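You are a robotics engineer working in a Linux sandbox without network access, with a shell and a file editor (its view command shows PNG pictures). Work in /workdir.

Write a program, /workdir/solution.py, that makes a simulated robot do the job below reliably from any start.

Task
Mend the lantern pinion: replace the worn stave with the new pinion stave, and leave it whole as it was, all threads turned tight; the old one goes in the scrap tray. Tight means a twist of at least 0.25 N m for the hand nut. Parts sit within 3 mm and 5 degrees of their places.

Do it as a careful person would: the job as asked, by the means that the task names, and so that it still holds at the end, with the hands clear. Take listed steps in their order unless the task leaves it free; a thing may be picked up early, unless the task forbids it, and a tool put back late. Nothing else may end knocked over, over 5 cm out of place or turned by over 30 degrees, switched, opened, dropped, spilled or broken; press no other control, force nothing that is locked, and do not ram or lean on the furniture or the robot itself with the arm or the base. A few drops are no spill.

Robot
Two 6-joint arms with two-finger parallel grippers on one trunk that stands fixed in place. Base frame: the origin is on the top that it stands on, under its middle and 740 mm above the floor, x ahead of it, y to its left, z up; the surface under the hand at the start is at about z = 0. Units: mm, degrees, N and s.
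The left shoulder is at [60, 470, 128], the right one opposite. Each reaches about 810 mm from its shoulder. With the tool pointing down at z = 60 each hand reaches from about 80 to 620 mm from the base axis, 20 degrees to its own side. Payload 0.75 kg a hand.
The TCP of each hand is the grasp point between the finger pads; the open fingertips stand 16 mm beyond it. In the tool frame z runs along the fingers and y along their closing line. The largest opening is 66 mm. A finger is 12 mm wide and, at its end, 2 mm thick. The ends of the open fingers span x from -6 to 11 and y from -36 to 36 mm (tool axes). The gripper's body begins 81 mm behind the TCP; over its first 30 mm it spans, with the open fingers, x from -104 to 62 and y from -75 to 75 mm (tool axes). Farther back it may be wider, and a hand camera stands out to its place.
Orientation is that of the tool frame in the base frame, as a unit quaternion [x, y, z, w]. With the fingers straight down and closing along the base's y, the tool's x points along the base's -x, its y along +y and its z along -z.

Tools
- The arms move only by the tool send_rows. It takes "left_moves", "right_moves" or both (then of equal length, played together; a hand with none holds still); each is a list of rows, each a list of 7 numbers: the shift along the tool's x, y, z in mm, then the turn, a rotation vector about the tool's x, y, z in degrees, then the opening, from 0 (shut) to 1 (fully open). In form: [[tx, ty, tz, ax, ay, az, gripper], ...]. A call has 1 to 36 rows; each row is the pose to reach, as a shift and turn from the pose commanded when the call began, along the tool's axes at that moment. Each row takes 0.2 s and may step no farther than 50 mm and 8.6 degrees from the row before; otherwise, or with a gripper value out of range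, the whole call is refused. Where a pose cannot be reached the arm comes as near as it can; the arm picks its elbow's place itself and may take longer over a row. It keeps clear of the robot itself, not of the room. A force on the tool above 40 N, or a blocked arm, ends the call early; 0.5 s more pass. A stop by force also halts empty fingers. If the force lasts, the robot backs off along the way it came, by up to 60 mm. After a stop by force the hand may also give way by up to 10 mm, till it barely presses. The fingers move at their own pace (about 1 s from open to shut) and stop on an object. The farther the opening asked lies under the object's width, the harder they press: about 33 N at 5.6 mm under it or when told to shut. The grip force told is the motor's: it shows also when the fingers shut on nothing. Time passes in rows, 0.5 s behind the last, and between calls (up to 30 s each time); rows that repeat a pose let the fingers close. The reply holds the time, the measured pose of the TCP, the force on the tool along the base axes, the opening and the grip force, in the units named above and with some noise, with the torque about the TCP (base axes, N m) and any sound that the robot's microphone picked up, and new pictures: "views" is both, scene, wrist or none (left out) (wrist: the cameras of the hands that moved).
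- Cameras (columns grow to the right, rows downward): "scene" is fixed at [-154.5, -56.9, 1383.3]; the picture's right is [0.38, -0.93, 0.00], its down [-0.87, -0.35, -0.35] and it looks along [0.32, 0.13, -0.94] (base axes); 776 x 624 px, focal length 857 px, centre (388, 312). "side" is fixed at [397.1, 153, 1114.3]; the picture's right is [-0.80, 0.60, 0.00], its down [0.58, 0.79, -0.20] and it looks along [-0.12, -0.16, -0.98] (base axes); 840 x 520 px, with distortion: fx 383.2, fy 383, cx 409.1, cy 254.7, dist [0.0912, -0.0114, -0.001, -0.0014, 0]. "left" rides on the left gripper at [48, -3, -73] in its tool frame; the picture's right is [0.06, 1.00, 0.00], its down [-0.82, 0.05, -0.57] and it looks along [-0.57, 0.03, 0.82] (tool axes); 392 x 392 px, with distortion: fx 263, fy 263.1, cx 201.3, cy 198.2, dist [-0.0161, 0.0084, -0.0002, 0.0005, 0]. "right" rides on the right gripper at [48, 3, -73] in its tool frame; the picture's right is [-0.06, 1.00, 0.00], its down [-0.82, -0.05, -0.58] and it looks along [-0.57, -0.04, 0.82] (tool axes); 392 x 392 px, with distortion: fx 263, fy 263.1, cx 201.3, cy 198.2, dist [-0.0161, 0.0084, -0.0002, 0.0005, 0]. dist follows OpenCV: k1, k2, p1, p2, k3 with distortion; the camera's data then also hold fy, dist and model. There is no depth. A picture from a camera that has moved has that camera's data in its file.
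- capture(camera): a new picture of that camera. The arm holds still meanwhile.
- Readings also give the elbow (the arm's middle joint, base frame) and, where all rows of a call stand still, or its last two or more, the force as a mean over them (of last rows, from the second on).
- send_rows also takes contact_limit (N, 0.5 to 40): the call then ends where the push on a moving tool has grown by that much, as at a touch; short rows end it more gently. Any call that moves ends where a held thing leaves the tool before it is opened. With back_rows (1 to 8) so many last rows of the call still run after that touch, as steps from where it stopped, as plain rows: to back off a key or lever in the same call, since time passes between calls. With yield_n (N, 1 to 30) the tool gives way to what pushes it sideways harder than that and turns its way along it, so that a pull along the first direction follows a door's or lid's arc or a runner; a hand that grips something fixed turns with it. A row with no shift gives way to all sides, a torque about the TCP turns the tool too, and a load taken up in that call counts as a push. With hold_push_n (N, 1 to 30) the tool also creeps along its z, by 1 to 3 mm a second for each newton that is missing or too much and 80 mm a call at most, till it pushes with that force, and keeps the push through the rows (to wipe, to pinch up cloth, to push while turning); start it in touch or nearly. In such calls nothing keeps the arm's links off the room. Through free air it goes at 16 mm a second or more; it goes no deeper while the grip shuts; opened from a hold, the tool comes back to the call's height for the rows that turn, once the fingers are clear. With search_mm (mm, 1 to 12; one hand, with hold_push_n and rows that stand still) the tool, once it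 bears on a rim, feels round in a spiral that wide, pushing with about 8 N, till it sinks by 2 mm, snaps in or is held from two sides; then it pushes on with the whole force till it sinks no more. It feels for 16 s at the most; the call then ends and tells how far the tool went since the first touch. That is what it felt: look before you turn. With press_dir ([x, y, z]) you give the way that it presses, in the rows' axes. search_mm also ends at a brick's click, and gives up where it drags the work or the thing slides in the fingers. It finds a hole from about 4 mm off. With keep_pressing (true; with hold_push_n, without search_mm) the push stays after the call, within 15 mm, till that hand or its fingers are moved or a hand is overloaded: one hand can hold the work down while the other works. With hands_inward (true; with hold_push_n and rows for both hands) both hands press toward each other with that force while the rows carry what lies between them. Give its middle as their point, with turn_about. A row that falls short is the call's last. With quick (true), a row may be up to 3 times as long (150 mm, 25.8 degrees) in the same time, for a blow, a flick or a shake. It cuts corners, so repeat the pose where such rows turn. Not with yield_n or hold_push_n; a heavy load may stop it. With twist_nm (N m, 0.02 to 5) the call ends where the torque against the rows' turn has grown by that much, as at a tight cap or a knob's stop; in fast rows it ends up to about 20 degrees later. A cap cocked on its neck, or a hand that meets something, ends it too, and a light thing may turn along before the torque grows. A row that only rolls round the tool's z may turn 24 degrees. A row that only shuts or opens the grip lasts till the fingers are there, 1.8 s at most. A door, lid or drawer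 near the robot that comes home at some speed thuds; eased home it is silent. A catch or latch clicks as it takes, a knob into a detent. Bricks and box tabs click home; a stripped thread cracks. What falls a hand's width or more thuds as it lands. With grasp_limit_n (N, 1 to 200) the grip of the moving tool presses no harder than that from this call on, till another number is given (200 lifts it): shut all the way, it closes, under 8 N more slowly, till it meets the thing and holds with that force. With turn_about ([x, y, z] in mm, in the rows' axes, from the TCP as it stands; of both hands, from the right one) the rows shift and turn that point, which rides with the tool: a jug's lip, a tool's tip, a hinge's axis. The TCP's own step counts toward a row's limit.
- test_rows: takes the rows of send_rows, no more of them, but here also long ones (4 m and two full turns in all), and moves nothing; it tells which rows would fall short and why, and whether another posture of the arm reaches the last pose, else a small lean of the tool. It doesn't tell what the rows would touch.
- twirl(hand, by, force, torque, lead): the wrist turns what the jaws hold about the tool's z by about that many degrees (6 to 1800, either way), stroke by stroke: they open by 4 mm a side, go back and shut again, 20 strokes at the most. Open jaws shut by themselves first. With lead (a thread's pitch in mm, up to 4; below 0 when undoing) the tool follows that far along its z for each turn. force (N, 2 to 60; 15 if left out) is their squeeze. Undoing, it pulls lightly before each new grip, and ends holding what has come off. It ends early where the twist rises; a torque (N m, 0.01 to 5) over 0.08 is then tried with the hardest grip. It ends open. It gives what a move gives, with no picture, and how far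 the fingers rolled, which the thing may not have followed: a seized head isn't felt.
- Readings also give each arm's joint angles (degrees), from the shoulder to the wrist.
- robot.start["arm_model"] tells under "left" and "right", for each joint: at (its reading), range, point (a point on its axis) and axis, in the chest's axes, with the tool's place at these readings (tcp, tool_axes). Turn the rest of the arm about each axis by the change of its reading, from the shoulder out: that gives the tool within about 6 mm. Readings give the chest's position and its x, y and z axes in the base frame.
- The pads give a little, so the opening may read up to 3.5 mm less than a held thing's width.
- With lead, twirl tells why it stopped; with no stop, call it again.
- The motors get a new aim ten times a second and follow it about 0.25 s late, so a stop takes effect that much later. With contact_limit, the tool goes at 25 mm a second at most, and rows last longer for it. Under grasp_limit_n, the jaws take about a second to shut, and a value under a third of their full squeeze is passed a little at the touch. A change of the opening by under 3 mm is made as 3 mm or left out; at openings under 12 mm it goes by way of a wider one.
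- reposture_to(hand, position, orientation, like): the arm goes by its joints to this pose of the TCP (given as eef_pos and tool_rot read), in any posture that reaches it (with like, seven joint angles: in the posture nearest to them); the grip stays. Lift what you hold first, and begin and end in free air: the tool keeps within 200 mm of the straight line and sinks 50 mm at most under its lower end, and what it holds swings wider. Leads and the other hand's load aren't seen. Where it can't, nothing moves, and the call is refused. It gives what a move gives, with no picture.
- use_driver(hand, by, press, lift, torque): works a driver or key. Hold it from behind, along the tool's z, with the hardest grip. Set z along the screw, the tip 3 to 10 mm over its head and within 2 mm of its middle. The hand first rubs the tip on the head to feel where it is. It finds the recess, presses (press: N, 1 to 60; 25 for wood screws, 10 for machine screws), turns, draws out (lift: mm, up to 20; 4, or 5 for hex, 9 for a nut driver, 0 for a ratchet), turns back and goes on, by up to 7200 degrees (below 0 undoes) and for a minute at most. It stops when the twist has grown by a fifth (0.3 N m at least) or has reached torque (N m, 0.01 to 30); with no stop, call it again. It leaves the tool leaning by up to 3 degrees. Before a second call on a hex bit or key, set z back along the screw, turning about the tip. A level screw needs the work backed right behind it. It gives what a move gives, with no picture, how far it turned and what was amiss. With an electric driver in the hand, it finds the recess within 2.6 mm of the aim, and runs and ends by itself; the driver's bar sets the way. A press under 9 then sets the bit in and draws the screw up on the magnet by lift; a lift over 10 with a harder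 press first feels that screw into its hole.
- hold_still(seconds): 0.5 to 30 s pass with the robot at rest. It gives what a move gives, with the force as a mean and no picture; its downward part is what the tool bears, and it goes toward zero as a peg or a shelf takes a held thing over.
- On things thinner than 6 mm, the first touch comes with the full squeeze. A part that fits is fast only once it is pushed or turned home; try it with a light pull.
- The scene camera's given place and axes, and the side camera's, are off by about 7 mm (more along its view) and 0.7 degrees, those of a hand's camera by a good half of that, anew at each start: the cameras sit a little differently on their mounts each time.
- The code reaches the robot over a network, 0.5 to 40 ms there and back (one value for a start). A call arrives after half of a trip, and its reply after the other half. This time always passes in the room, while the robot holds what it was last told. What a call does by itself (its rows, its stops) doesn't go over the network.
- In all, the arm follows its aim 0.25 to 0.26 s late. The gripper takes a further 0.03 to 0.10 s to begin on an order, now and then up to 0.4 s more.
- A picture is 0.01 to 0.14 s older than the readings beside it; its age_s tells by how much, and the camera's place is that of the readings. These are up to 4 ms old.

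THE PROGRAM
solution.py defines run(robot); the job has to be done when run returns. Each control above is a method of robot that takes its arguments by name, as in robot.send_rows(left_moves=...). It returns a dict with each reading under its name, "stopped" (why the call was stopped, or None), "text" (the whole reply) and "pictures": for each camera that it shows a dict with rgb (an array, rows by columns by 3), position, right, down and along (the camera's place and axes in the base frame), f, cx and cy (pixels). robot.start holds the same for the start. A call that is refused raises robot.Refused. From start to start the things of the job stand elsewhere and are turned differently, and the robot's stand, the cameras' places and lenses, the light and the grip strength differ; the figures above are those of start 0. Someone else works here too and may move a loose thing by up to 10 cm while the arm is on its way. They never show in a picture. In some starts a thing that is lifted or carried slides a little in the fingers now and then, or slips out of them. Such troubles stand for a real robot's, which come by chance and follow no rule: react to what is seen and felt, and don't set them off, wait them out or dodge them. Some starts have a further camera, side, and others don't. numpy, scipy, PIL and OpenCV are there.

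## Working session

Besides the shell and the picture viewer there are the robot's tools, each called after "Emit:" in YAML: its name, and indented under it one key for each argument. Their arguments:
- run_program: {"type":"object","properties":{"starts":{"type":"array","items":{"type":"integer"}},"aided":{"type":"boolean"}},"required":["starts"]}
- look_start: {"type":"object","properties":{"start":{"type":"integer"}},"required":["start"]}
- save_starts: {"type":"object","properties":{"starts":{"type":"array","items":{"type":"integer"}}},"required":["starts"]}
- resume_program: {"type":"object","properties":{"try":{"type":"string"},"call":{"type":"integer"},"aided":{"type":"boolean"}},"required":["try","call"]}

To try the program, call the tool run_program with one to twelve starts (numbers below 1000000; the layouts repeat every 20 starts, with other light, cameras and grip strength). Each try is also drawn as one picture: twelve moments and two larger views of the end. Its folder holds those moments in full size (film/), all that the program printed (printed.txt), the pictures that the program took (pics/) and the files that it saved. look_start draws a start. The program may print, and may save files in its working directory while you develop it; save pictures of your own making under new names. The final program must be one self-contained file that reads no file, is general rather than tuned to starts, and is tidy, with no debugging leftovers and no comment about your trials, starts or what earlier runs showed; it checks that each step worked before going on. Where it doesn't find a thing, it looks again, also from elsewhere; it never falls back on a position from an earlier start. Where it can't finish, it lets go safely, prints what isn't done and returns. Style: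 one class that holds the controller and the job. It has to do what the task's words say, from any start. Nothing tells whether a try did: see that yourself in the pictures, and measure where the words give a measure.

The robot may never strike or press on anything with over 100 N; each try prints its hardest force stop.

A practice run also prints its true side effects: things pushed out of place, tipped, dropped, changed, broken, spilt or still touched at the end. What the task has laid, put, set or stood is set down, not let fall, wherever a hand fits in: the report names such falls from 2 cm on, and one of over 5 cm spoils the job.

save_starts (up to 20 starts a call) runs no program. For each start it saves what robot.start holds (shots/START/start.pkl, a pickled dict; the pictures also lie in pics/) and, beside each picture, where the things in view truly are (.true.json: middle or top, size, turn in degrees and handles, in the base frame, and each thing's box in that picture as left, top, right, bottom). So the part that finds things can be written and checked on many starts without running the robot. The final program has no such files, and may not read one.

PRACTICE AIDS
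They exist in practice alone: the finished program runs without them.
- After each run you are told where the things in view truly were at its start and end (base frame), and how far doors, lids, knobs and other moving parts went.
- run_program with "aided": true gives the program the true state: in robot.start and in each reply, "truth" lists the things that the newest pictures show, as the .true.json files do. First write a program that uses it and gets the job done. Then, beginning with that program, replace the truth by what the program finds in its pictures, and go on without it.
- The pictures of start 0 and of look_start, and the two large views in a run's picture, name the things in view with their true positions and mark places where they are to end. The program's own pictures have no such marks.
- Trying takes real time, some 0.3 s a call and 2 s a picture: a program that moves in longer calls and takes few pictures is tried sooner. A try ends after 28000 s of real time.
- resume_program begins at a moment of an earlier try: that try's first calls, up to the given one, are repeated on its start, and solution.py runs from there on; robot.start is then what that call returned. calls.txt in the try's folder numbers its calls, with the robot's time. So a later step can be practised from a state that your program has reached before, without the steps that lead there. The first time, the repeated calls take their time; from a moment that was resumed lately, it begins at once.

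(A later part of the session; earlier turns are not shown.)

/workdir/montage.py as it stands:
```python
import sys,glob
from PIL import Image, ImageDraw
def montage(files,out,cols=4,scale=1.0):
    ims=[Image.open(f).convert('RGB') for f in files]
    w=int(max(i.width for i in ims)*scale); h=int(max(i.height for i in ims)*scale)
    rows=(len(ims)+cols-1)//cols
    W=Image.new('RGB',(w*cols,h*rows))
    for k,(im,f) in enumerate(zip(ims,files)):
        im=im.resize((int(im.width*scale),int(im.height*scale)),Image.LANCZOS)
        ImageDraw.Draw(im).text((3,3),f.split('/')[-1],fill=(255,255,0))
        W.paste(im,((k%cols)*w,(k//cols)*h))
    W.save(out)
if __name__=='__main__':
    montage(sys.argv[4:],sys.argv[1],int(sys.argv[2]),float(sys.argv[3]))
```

Emit:
run_program:
  starts: [0,1,19,22]
  aided: true

```text
start 0: the program ran to its end; ended at 112 s after 68 calls; force stops 0; side effects: none; picture: runs/004_start0/film.png
truly, at the start (base frame, mm): pinion stave middle [300.0, -245.0, 55.0], turned -90.0 degrees; pinion stave middle [290.0, -81.0, 104.0], turned -90.0 degrees; pinion stave middle [326.0, -60.0, 104.0], turned -90.0 degrees; pinion stave middle [326.0, -19.0, 104.0], turned -90.0 degrees; pinion stave middle [290.0, 1.0, 104.0], turned -90.0 degrees; pinion stave middle [255.0, -19.0, 104.0], turned -90.0 degrees; top disc middle [290.0, -40.0, 151.0], turned -90.0 degrees; thick washer middle [290.0, -40.0, 172.0], turned -90.0 degrees; hand nut middle [290.0, -40.0, 185.0], turned -90.0 degrees; thread cap middle [290.0, -40.0, 206.0], turned -90.0 degrees; worn stave middle [255.0, -60.0, 104.0], turned -90.0 degrees; scrap tray top [260.0, 230.0, 16.0], turned -90.0 degrees; pinion stand middle [290.0, -40.0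, 109.0], turned -90.0 degrees; pinion repair board middle [345.0, -40.0, 12.0], turned -90.0 degrees; scrap tray middle [260.0, 230.0, 28.0], turned -90.0 degrees
truly, at the end (base frame, mm): pinion stave middle [300.0, -245.0, 55.0], turned -90.0 degrees; pinion stave middle [290.0, -81.0, 104.0], turned -90.0 degrees; pinion stave middle [326.0, -60.0, 104.0], turned -90.0 degrees; pinion stave middle [326.0, -19.0, 104.0], turned -90.0 degrees; pinion stave middle [290.0, 1.0, 104.0], turned -90.0 degrees; pinion stave middle [255.0, -19.0, 104.0], turned -90.0 degrees; top disc middle [290.0, -40.0, 151.0], turned -90.0 degrees; thick washer middle [290.0, -40.0, 172.0], turned -90.0 degrees; hand nut middle [290.0, -40.0, 185.0], turned -90.0 degrees; thread cap middle [290.0, -40.0, 206.0], turned -90.0 degrees; worn stave middle [255.0, -60.0, 104.0], turned -90.0 degrees; scrap tray top [260.0, 230.0, 16.0], turned -90.0 degrees; scrap tray middle [260.0, 230.0, 28.0], turned -90.0 degrees
.2  1.1 -3.8] None [65.9, 24.9, 0.0, 50.5, -0.4, 105.1, 0.1]
left [261.  23. 255.] [ 0.6  0.1 -5.5] None [65.8, 31.5, 0.0, 39.6, -0.5, 109.3, 0.0]
left [253.  42. 255.] [  2.3  -4.3 -19.8] None [65.9, 27.2, 0.0, 49.8, -0.4, 105.2, 0.1]
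left [241.  69. 255.] [  1.4  -4.  -17.5] None [66.0, 19.2, 0.0, 62.1, -0.4, 100.7, 0.1]
left [272.  72. 255.] [-2.4 -0.7 -4.7] None [62.4, 19.9, 0.0, 58.6, -0.4, 102.0, -3.4]
left [245.  60. 255.] [ 1.2 -0.4 -4.4] None [65.8, 20.0, 0.0, 58.4, -0.4, 102.1, 0.0]
left [218.  47. 255.] [ 1.5  0.3 -4.8] None [69.5, 20.1, 0.0, 58.2, -0.4, 102.1, 3.7]
left [245.  60. 255.] [-0.6 -1.  -4.8] None [66.0, 20.0, 0.0, 58.4, -0.4, 102.1, 0.2]
left [235.  33. 255.] [ 1.1  1.  -4.3] None [68.2, 25.5, 0.0, 49.5, -0.4, 105.8, 47.0]
left [221.  16. 255.] [ 0.6  0.5 -3. ] None [70.6, 28.7, 0.0, 44.0, -0.4, 107.7, 94.4]
left [235.  33. 255.] [ -0.2  -4.4 -18.4] None [68.6, 27.4, 0.0, 49.2, -0.5, 105.8, 47.6]
left [271.  50. 255.] [ -0.8  -3.9 -16.7] None [63.9, 27.2, 0.0, 49.3, -0.7, 105.9, -47.0]
left [294.  49. 255.] [-1.8 -0.9 -3. ] None [61.5, 28.9, 0.0, 43.7, -0.7, 108.0, -94.6]
left [271.  50. 255.] [  1.7  -3.9 -17.4] None [63.6, 27.4, 0.0, 49.1, -0.7, 105.8, -47.7]
left [245.  60. 255.] [  2.3  -2.7 -15.9] None [65.9, 13.4, 0.0, 70.7, -0.5, 88.0, -0.1]
left [245.  60. 255.] [-0.4  0.5 -3.4] None [70.3, 20.0, 0.0, 58.8, -10.4, 102.5, 2.3]
left [245.  60. 255.] [-1.6 -0.4 -2.8] None [61.9, 20.1, 0.0, 58.3, 9.3, 102.7, -1.8]
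left [261.  24. 250.] [  1.2  -3.  -17.5] None [66.0, 14.4, 0.0, 71.9, -0.6, 76.0, 0.3]
left [237.  79. 200.] [ -0.4  -1.3 -14.2] None [66.1, 2.6, 0.0, 96.8, -0.7, 62.6, 0.6]
left [228.  97. 150.] [ -1.2   1.3 -10.5] None [66.1, -2.0, 0.0, 112.9, -0.9, 45.9, 0.7]
left [232.  88. 100.] [-0.2  4.5 -2.5] None [65.8, 15.3, 0.0, 95.1, -0.7, 70.2, 0.0]
left [224. 106. 220.] [  1.1  -0.3 -15.8] None [65.9, 9.6, 0.0, 82.3, -0.7, 90.5, 0.0]
left [183. 197. 250.] [ 0.9 -2.9 -6.4] None [66.2, -9.9, 0.0, 98.1, -0.7, 92.9, 0.2]
left [280 400 200] [ 1.1 -1.   0.6] None [18.1, -23.7, 0.0, 118.7, -0.4, 85.2, -14.8]
left [280 400 200] [ 1.  -0.7  0.4] None [18.0, -23.7, 0.0, 118.8, -0.4, 85.2, -14.9]
left [280 400 200] [ 0.9 -0.6  0.3] None [18.0, -23.7, 0.0, 118.8, -0.4, 85.2, -14.9]
left [280 400 200] [ 0.7 -0.6  0.1] None [18.0, -23.7, 0.0, 118.8, -0.4, 85.2, -14.9]
left [280 400 200] [ 0.6 -0.3  0.1] None [18.0, -23.7, 0.0, 118.9, -0.4, 85.2, -14.9]
left [280 450 300] [-0.7 -0.6 -3.2] None [5.4, -24.5, 0.0, 100.9, 0.0, 104.0, 5.0]

start 1: the program ran to its end; ended at 114 s after 68 calls; force stops 0; side effects: none; picture: runs/004_start1/film.png
truly, at the start (base frame, mm): pinion stave middle [300.0, -245.0, 55.0], turned -90.0 degrees; pinion stave middle [290.0, -81.0, 104.0], turned -90.0 degrees; pinion stave middle [326.0, -61.0, 104.0], turned -90.0 degrees; pinion stave middle [326.0, -20.0, 104.0], turned -90.0 degrees; pinion stave middle [290.0, 1.0, 104.0], turned -90.0 degrees; pinion stave middle [254.0, -20.0, 104.0], turned -90.0 degrees; top disc middle [290.0, -40.0, 151.0], turned -90.0 degrees; thick washer middle [290.0, -40.0, 172.0], turned -90.0 degrees; hand nut middle [290.0, -40.0, 185.0], turned -90.0 degrees; thread cap middle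 [290.0, -40.0, 206.0], turned -90.0 degrees; worn stave middle [254.0, -61.0, 104.0], turned -90.0 degrees; scrap tray top [260.0, 230.0, 16.0], turned -90.0 degrees; scrap tray middle [260.0, 230.0, 28.0], turned -90.0 degrees
truly, at the end (base frame, mm): pinion stave middle [300.0, -245.0, 55.0], turned -90.0 degrees; pinion stave middle [290.0, -81.0, 104.0], turned -90.0 degrees; pinion stave middle [326.0, -61.0, 104.0], turned -90.0 degrees; pinion stave middle [326.0, -20.0, 104.0], turned -90.0 degrees; pinion stave middle [290.0, 1.0, 104.0], turned -90.0 degrees; pinion stave middle [254.0, -20.0, 104.0], turned -90.0 degrees; top disc middle [290.0, -40.0, 151.0], turned -90.0 degrees; thick washer middle [290.0, -40.0, 172.0], turned -90.0 degrees; hand nut middle [290.0, -40.0, 185.0], turned -90.0 degrees; thread cap middle [290.0, -40.0, 206.0], turned -90.0 degrees; worn stave middle [254.0, -61.0, 104.0], turned -90.0 degrees; scrap tray top [260.0, 230.0, 16.0], turned -90.0 degrees; scrap tray middle [260.0, 230.0, 28.0], turned -90.0 degrees
truly, parts that move: yellow gift box front wall turns from 90 (shut) to 0 (open) degrees: -0 at the start, -0 to -0 on the way, -0 at the end
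6 -0.6 -3.9] None [66.0, 25.4, 0.0, 49.8, -0.6, 105.4, 0.1]
left [261.  23. 255.] [ 0.2 -0.9 -4.9] None [66.0, 32.1, 0.0, 38.6, -0.6, 109.9, 0.2]
left [253.  42. 255.] [  2.3  -5.3 -20.2] None [66.0, 27.7, 0.0, 49.2, -0.6, 105.5, 0.1]
left [241.  69. 255.] [  2.1  -4.5 -17.3] None [66.0, 19.5, 0.0, 61.7, -0.6, 101.0, 0.1]
left [272.  72. 255.] [-0.5 -0.1 -3.1] None [62.2, 20.0, 0.0, 58.1, -0.6, 102.3, -3.5]
left [245.  60. 255.] [ 2.4  0.1 -3.2] None [65.7, 20.0, 0.0, 58.1, -0.6, 102.3, -0.2]
left [218.  47. 255.] [ 2.7  0.9 -3.2] None [69.4, 20.0, 0.0, 58.0, -0.6, 102.3, 3.5]
left [245.  60. 255.] [-0.3 -1.1 -3.6] None [66.1, 20.0, 0.0, 58.1, -0.6, 102.3, 0.3]
left [235.  33. 255.] [ 1.2  0.8 -3.3] None [68.2, 25.2, 0.0, 49.8, -0.5, 105.4, 47.3]
left [221.  16. 255.] [-0.3  0.5 -3.9] None [70.7, 28.6, 0.0, 44.3, -0.5, 107.5, 94.4]
left [235.  33. 255.] [  1.   -5.7 -19.2] None [68.5, 27.9, 0.0, 48.6, -0.5, 106.0, 47.6]
left [271.  50. 255.] [  1.3  -4.6 -18.3] None [63.6, 27.4, 0.0, 49.3, -0.6, 105.5, -47.1]
left [294.  49. 255.] [-0.9  1.1 -2.6] None [61.2, 28.6, 0.0, 44.1, -0.6, 107.8, -94.2]
left [271.  50. 255.] [  3.2  -4.2 -18.6] None [63.5, 27.9, 0.0, 48.5, -0.7, 106.2, -47.7]
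left [245.  60. 255.] [  3.1  -3.7 -16.2] None [65.8, 13.8, 0.0, 70.1, -0.6, 88.4, -0.1]
left [245.  60. 255.] [ 1.3  1.4 -4. ] None [70.0, 20.0, 0.0, 58.9, -10.4, 102.3, 1.9]
left [245.  60. 255.] [-0.9  0.3 -2.6] None [61.7, 20.0, 0.0, 58.5, 9.5, 102.6, -1.9]
left [261.  24. 250.] [  3.3  -2.5 -19.6] None [65.8, 14.6, 0.0, 72.0, -0.7, 75.8, 0.0]
left [237.  79. 200.] [  2.1  -2.7 -13.5] None [66.0, 3.0, 0.0, 96.2, -0.8, 62.9, 0.3]
left [228.  97. 150.] [  1.6  -0.4 -12.1] None [65.8, -1.4, 0.0, 112.5, -0.8, 45.9, 0.3]
left [232.  88. 100.] [ 1.1  4.1 -2.8] None [65.7, 15.3, 0.0, 95.1, -0.7, 70.1, 0.1]
left [224. 106. 220.] [  1.1  -0.3 -16.9] None [65.9, 9.6, 0.0, 82.5, -0.7, 90.4, 0.1]
left [183. 197. 250.] [ 3.  -4.1 -6.2] None [66.0, -9.5, 0.0, 97.6, -0.7, 93.1, 0.1]
left [280 400 200] [ 2.1 -0.9 -0.4] None [17.8, -23.4, 0.0, 118.7, -0.1, 85.1, -15.0]
left [280 400 200] [ 1.9 -0.7 -0.9] None [17.9, -23.4, 0.0, 118.8, -0.2, 85.1, -15.0]
left [280 400 200] [ 1.4 -0.5 -0.9] None [17.9, -23.4, 0.0, 118.8, -0.3, 85.1, -15.0]
left [280 400 200] [ 1.3 -0.4 -1.1] None [17.9, -23.4, 0.0, 118.9, -0.3, 85.0, -15.0]
left [280 400 200] [ 1.3 -0.3 -1.2] None [17.9, -23.5, 0.0, 118.9, -0.4, 85.0, -15.0]
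left [280 450 300] [-0.1  0.6 -3.4] None [5.0, -24.2, 0.0, 100.7, 0.0, 104.2, 4.4]

start 19: the program ran to its end; ended at 115 s after 68 calls; force stops 0; side effects: none; picture: runs/004_start19/film.png
truly, at the start (base frame, mm): pinion stave middle [300.0, -195.0, 55.0], turned -90.0 degrees; pinion stave middle [290.0, -31.0, 104.0], turned -90.0 degrees; pinion stave middle [326.0, -11.0, 104.0], turned -90.0 degrees; pinion stave middle [326.0, 30.0, 104.0], turned -90.0 degrees; pinion stave middle [290.0, 51.0, 104.0], turned -90.0 degrees; pinion stave middle [254.0, 30.0, 104.0], turned -90.0 degrees; top disc middle [290.0, 10.0, 151.0], turned -90.0 degrees; thick washer middle [290.0, 10.0, 172.0], turned -90.0 degrees; hand nut middle [290.0, 10.0, 185.0], turned -90.0 degrees; thread cap middle [290.0, 10.0, 206.0], turned -90.0 degrees; worn stave middle [254.0, -11.0, 104.0], turned -90.0 degrees; scrap tray top [260.0, 280.0, 16.0], turned -90.0 degrees; pinion stand middle [290.0, 10.0, 109.0], turned -90.0 degrees; scrap tray middle [260.0, 280.0, 28.0], turned -90.0 degrees; pinion repair board middle [345.0, 10.0, 12.0], turned -90.0 degrees
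truly, at the end (base frame, mm): pinion stave middle [300.0, -195.0, 55.0], turned -90.0 degrees; pinion stave middle [290.0, -31.0, 104.0], turned -90.0 degrees; pinion stave middle [326.0, -11.0, 104.0], turned -90.0 degrees; pinion stave middle [326.0, 30.0, 104.0], turned -90.0 degrees; pinion stave middle [290.0, 51.0, 104.0], turned -90.0 degrees; pinion stave middle [254.0, 30.0, 104.0], turned -90.0 degrees; top disc middle [290.0, 10.0, 151.0], turned -90.0 degrees; thick washer middle [290.0, 10.0, 172.0], turned -90.0 degrees; hand nut middle [290.0, 10.0, 185.0], turned -90.0 degrees; thread cap middle [290.0, 10.0, 206.0], turned -90.0 degrees; worn stave middle [254.0, -11.0, 104.0], turned -90.0 degrees; scrap tray top [260.0, 280.0, 16.0], turned -90.0 degrees; scrap tray middle [260.0, 280.0, 28.0], turned -90.0 degrees; pinion leaflet middle [635.0, 284.0, 133.0], turned -90.0 degrees
.2]
left [270.  50. 255.] [-1.2  2.3  2.2] None [63.5, 24.3, 0.0, 50.3, -0.1, 105.2, 0.0]
left [279.  32. 255.] [-0.6  1.1  2.5] None [63.5, 31.3, 0.0, 38.4, -0.1, 110.1, 0.0]
left [270.  50. 255.] [  1.9  -4.2 -12.4] None [63.5, 27.2, 0.0, 48.5, -0.1, 106.1, 0.0]
left [257.  76. 255.] [  2.   -3.1 -11.3] None [63.5, 18.9, 0.0, 61.4, -0.1, 101.4, 0.0]
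left [288.  81. 255.] [-1.5  2.1  1.6] None [59.7, 19.1, 0.0, 58.5, -0.1, 102.1, -3.8]
left [261.  68. 255.] [0.5 2.4 1.5] None [63.3, 19.0, 0.0, 58.7, -0.1, 102.1, -0.3]
left [234.  54. 255.] [1.2 2.  1.2] None [67.1, 19.4, 0.0, 58.2, -0.2, 102.2, 3.5]
left [261.  68. 255.] [-2.5 -0.8  2.1] None [63.9, 19.5, 0.0, 57.8, -0.2, 102.6, 0.4]
left [252.  41. 255.] [0.2 2.8 1.9] None [65.8, 24.6, 0.0, 49.8, -0.3, 105.7, 47.0]
left [239.  23. 255.] [0.6 1.5 2.6] None [68.1, 28.4, 0.0, 43.5, -0.1, 108.0, 94.6]
left [252.  41. 255.] [ -0.   -3.9 -12.5] None [66.2, 26.8, 0.0, 49.1, -0.2, 105.6, 47.7]
left [288.  59. 255.] [  1.4  -2.6 -12.7] None [61.1, 26.4, 0.0, 49.7, -0.1, 105.3, -47.2]
left [310.  59. 255.] [-1.7  1.9  2.9] None [58.7, 27.9, 0.0, 44.2, 0.0, 107.7, -94.5]
left [288.  59. 255.] [  3.4  -2.1 -12.7] None [60.8, 26.7, 0.0, 49.2, -0.2, 105.6, -47.7]
left [261.  68. 255.] [ 2.3 -1.9 -9.7] None [63.2, 12.8, 0.0, 70.4, 0.0, 88.0, -0.3]
left [261.  68. 255.] [-1.   2.5  2.6] None [67.9, 18.9, 0.0, 59.3, -10.2, 102.0, 2.1]
left [261.  68. 255.] [-1.3  1.6  2.9] None [59.2, 19.3, 0.0, 58.6, 9.8, 102.5, -2.3]
left [259.  73. 250.] [ 1.7 -1.7 -8.3] None [63.3, 4.4, 0.0, 84.0, 0.0, 72.9, -0.3]
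left [232. 126. 200.] [ 1.9 -0.8 -6.4] None [63.2, -6.5, 0.0, 106.2, 0.1, 61.3, -0.5]
left [223. 144. 150.] [ 1.6  0.4 -6.9] None [63.2, -10.6, 0.0, 121.8, 0.0, 44.7, -0.4]
left [227. 135. 100.] [-0.9  2.1  1.8] None [63.5, 6.8, 0.0, 106.3, 0.0, 66.5, -0.2]
left [218. 153. 220.] [ 0.1  0.5 -8.5] None [63.4, -0.1, 0.0, 93.3, 0.0, 88.2, -0.3]
left [194. 202. 250.] [ 1.7 -3.1 -3.4] None [63.4, -10.4, 0.0, 98.0, 0.0, 92.6, -0.3]
left [280 400 200] [ 1.2  0.4 -1.9] None [16.8, -23.5, 0.0, 119.1, 0.7, 84.9, -15.1]
left [280 400 200] [ 0.8  0.5 -2.8] None [16.8, -23.7, 0.0, 119.4, 0.7, 84.7, -15.1]
left [280 400 200] [ 0.8  0.7 -2.7] None [16.9, -23.7, 0.0, 119.4, 0.6, 84.7, -15.1]
left [280 400 200] [ 0.7  0.6 -2.6] None [16.8, -23.7, 0.0, 119.4, 0.7, 84.7, -15.1]
left [280 400 200] [ 0.7  0.8 -2.6] None [16.8, -23.7, 0.0, 119.4, 0.7, 84.7, -15.1]
left [280 450 300] [-1.9  0.3 -1.7] None [4.4, -24.8, 0.0, 100.8, 0.8, 104.2, 4.1]

start 22: the program ran to its end; ended at 113 s after 68 calls; force stops 0; side effects: none; picture: runs/004_start22/film.png
truly, at the start (base frame, mm): pinion stave middle [300.0, -245.0, 55.0], turned -90.0 degrees; pinion stave middle [290.0, -81.0, 104.0], turned -90.0 degrees; pinion stave middle [326.0, -61.0, 104.0], turned -90.0 degrees; pinion stave middle [326.0, -20.0, 104.0], turned -90.0 degrees; pinion stave middle [290.0, 1.0, 104.0], turned -90.0 degrees; pinion stave middle [254.0, -20.0, 104.0], turned -90.0 degrees; top disc middle [290.0, -40.0, 151.0], turned -90.0 degrees; thick washer middle [290.0, -40.0, 172.0], turned -90.0 degrees; hand nut middle [290.0, -40.0, 185.0], turned -90.0 degrees; thread cap middle [290.0, -40.0, 206.0], turned -90.0 degrees; worn stave middle [254.0, -61.0, 104.0], turned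 -90.0 degrees; scrap tray top [260.0, 230.0, 16.0], turned -90.0 degrees; pinion stand middle [290.0, -40.0, 109.0], turned -90.0 degrees; pinion repair board middle [345.0, -40.0, 12.0], turned -90.0 degrees; scrap tray middle [260.0, 230.0, 28.0], turned -90.0 degrees
truly, at the end (base frame, mm): pinion stave middle [300.0, -245.0, 55.0], turned -90.0 degrees; pinion stave middle [290.0, -81.0, 104.0], turned -90.0 degrees; pinion stave middle [326.0, -61.0, 104.0], turned -90.0 degrees; pinion stave middle [326.0, -20.0, 104.0], turned -90.0 degrees; pinion stave middle [290.0, 1.0, 104.0], turned -90.0 degrees; pinion stave middle [254.0, -20.0, 104.0], turned -90.0 degrees; top disc middle [290.0, -40.0, 151.0], turned -90.0 degrees; thick washer middle [290.0, -40.0, 172.0], turned -90.0 degrees; hand nut middle [290.0, -40.0, 185.0], turned -90.0 degrees; thread cap middle [290.0, -40.0, 206.0], turned -90.0 degrees; worn stave middle [254.0, -61.0, 104.0], turned -90.0 degrees; scrap tray top [260.0, 230.0, 16.0], turned -90.0 degrees; scrap tray middle [260.0, 230.0, 28.0], turned -90.0 degrees
6  0.2 -3.7] None [66.1, 24.9, 0.0, 50.4, -0.7, 105.1, 0.2]
left [261.  23. 255.] [-0.9  0.4 -3.2] None [66.1, 31.6, 0.0, 39.1, -0.7, 109.8, 0.1]
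left [253.  42. 255.] [  1.3  -4.2 -18.4] None [66.1, 27.4, 0.0, 49.3, -0.7, 105.8, 0.1]
left [241.  69. 255.] [  1.1  -3.8 -15.7] None [66.1, 19.3, 0.0, 61.5, -0.7, 101.4, 0.1]
left [272.  72. 255.] [-1.7  0.2 -1.9] None [62.4, 19.9, 0.0, 58.0, -0.7, 102.5, -3.6]
left [245.  60. 255.] [ 0.4  0.4 -2. ] None [66.0, 19.9, 0.0, 58.0, -0.7, 102.5, 0.0]
left [218.  47. 255.] [-0.1  0.5 -3.3] None [69.8, 20.1, 0.0, 58.0, -0.7, 102.5, 3.9]
left [245.  60. 255.] [-1.6 -1.3 -3.2] None [66.3, 20.1, 0.0, 58.0, -0.7, 102.5, 0.3]
left [235.  33. 255.] [ 1.5  1.2 -3.1] None [68.3, 25.3, 0.0, 49.7, -0.7, 105.6, 47.1]
left [221.  16. 255.] [ 0.5  0.4 -3.3] None [70.8, 28.9, 0.0, 43.8, -0.9, 107.9, 94.6]
left [235.  33. 255.] [  1.   -4.1 -18.5] None [68.5, 27.6, 0.0, 48.9, -0.6, 106.0, 47.4]
left [271.  50. 255.] [  0.9  -4.2 -17.8] None [63.7, 27.5, 0.0, 49.0, -0.7, 105.9, -47.4]
left [294.  49. 255.] [-0.8 -0.2 -2.1] None [61.4, 28.9, 0.0, 43.4, -0.9, 108.1, -94.7]
left [271.  50. 255.] [  3.2  -3.9 -18.5] None [63.5, 27.6, 0.0, 49.0, -0.8, 105.8, -47.5]
left [245.  60. 255.] [  2.3  -3.9 -15.6] None [66.0, 13.6, 0.0, 70.3, -0.8, 88.2, -0.1]
left [245.  60. 255.] [ 0.   1.2 -2.1] None [70.4, 19.6, 0.0, 59.1, -10.9, 102.1, 2.2]
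left [245.  60. 255.] [-0.3  0.8 -2.7] None [61.7, 19.9, 0.0, 58.6, 9.4, 102.5, -2.3]
left [261.  24. 250.] [  2.9  -3.7 -18.4] None [65.8, 14.8, 0.0, 71.5, -0.4, 76.1, 0.0]
left [237.  79. 200.] [  1.8  -1.5 -13.7] None [65.8, 2.8, 0.0, 96.5, -0.5, 62.9, 0.0]
left [228.  97. 150.] [  1.9  -0.5 -12.1] None [65.8, -1.4, 0.0, 112.4, -0.8, 45.9, 0.3]
left [232.  88. 100.] [ 0.5  2.8 -2.5] None [65.8, 15.4, 0.0, 94.9, -0.7, 70.1, 0.2]
left [224. 106. 220.] [  1.1  -1.  -17.2] None [66.0, 9.8, 0.0, 82.3, -0.6, 90.4, 0.1]
left [183. 197. 250.] [ 2.5 -4.2 -6.5] None [66.0, -9.6, 0.0, 97.8, -0.7, 92.9, 0.2]
left [280 400 200] [ 1.5 -0.6 -1.1] None [17.9, -23.3, 0.0, 118.8, -0.2, 85.1, -15.0]
left [280 400 200] [ 2.  -0.7 -2.2] None [17.9, -23.4, 0.0, 119.0, -0.2, 84.7, -15.0]
left [280 400 200] [ 1.9 -0.5 -2.2] None [17.7, -23.4, 0.0, 119.1, -0.1, 84.7, -15.1]
left [280 400 200] [ 1.7 -0.2 -2.3] None [17.8, -23.5, 0.0, 119.1, -0.3, 84.7, -15.1]
left [280 400 200] [ 1.6 -0.2 -2.2] None [17.7, -23.5, 0.0, 119.1, -0.1, 84.7, -15.2]
left [280 450 300] [-0.2 -0.2 -3. ] None [5.4, -24.4, 0.0, 100.8, -0.1, 104.0, 4.8]
```

```bash
ls /workdir/runs
```

```text
002_start0
003_start0
003_start1
004_start0
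004_start1
004_start19
004_start22
```

```bash
cd /workdir; python3 montage.py view/m.png 7 0.72 $(ls runs/004_start1/pics/0*_right.png | tail -n +2 | head -28) 
```

```text
(no output)
```

View /workdir/view/m.png

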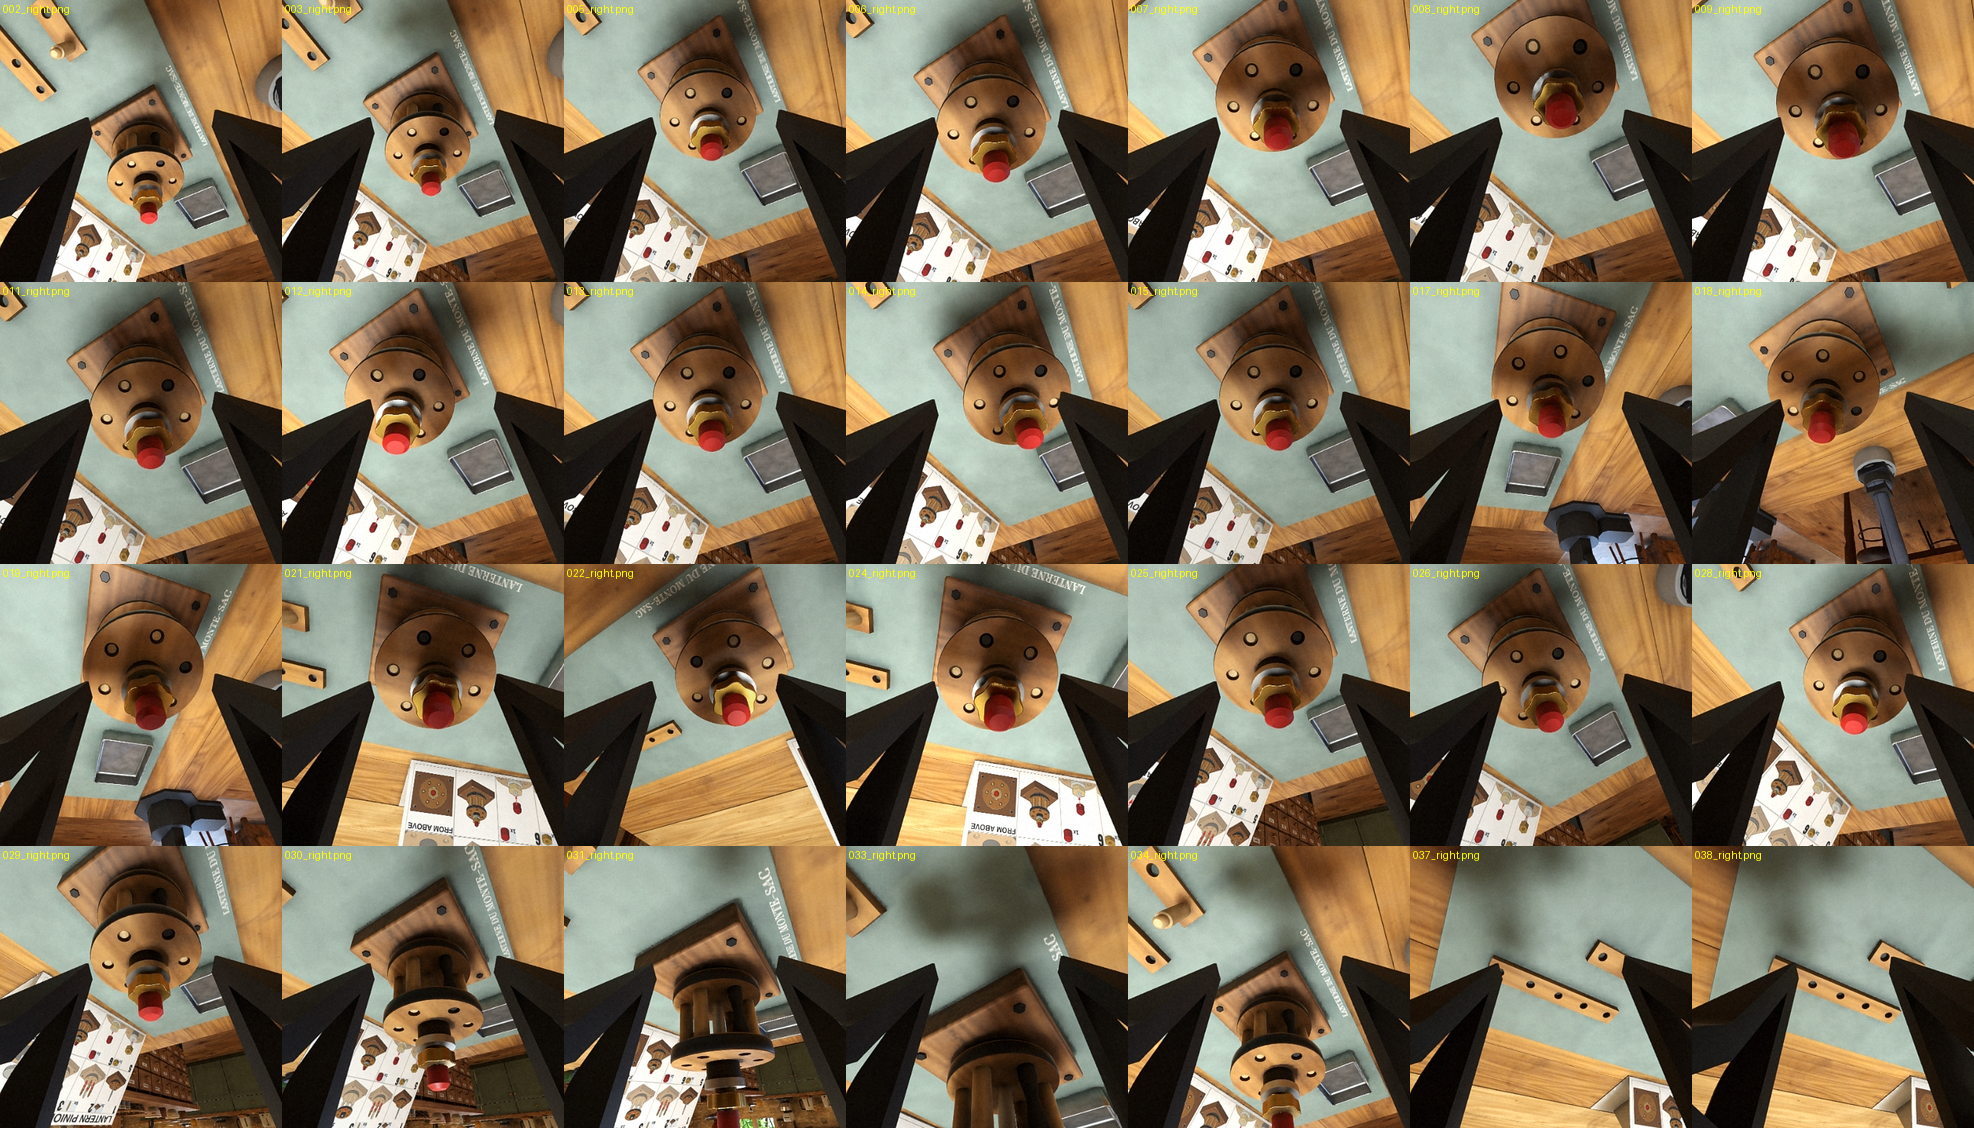

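```bash
cd /workdir; python3 -c "
from PIL import Image
W=Image.new('RGB',(1960,1960))
for k,(f,b) in enumerate([('runs/004_start1/pics/008_right.png',(80,0,325,245)),('runs/004_start1/pics/031_right.png',(90,130,352,392)),('runs/004_start1/pics/030_right.png',(90,90,352,352)),('runs/004_start1/pics/002_right.png',(0,0,196,196))]):
    W.paste(Image.open(f).crop(b).resize((980,980),Image.BICUBIC),((k%2)*980,(k//2)*980))
W.resize((1600,1600),Image.LANCZOS).save('view/m.png')"
```

```text
(no output)
```

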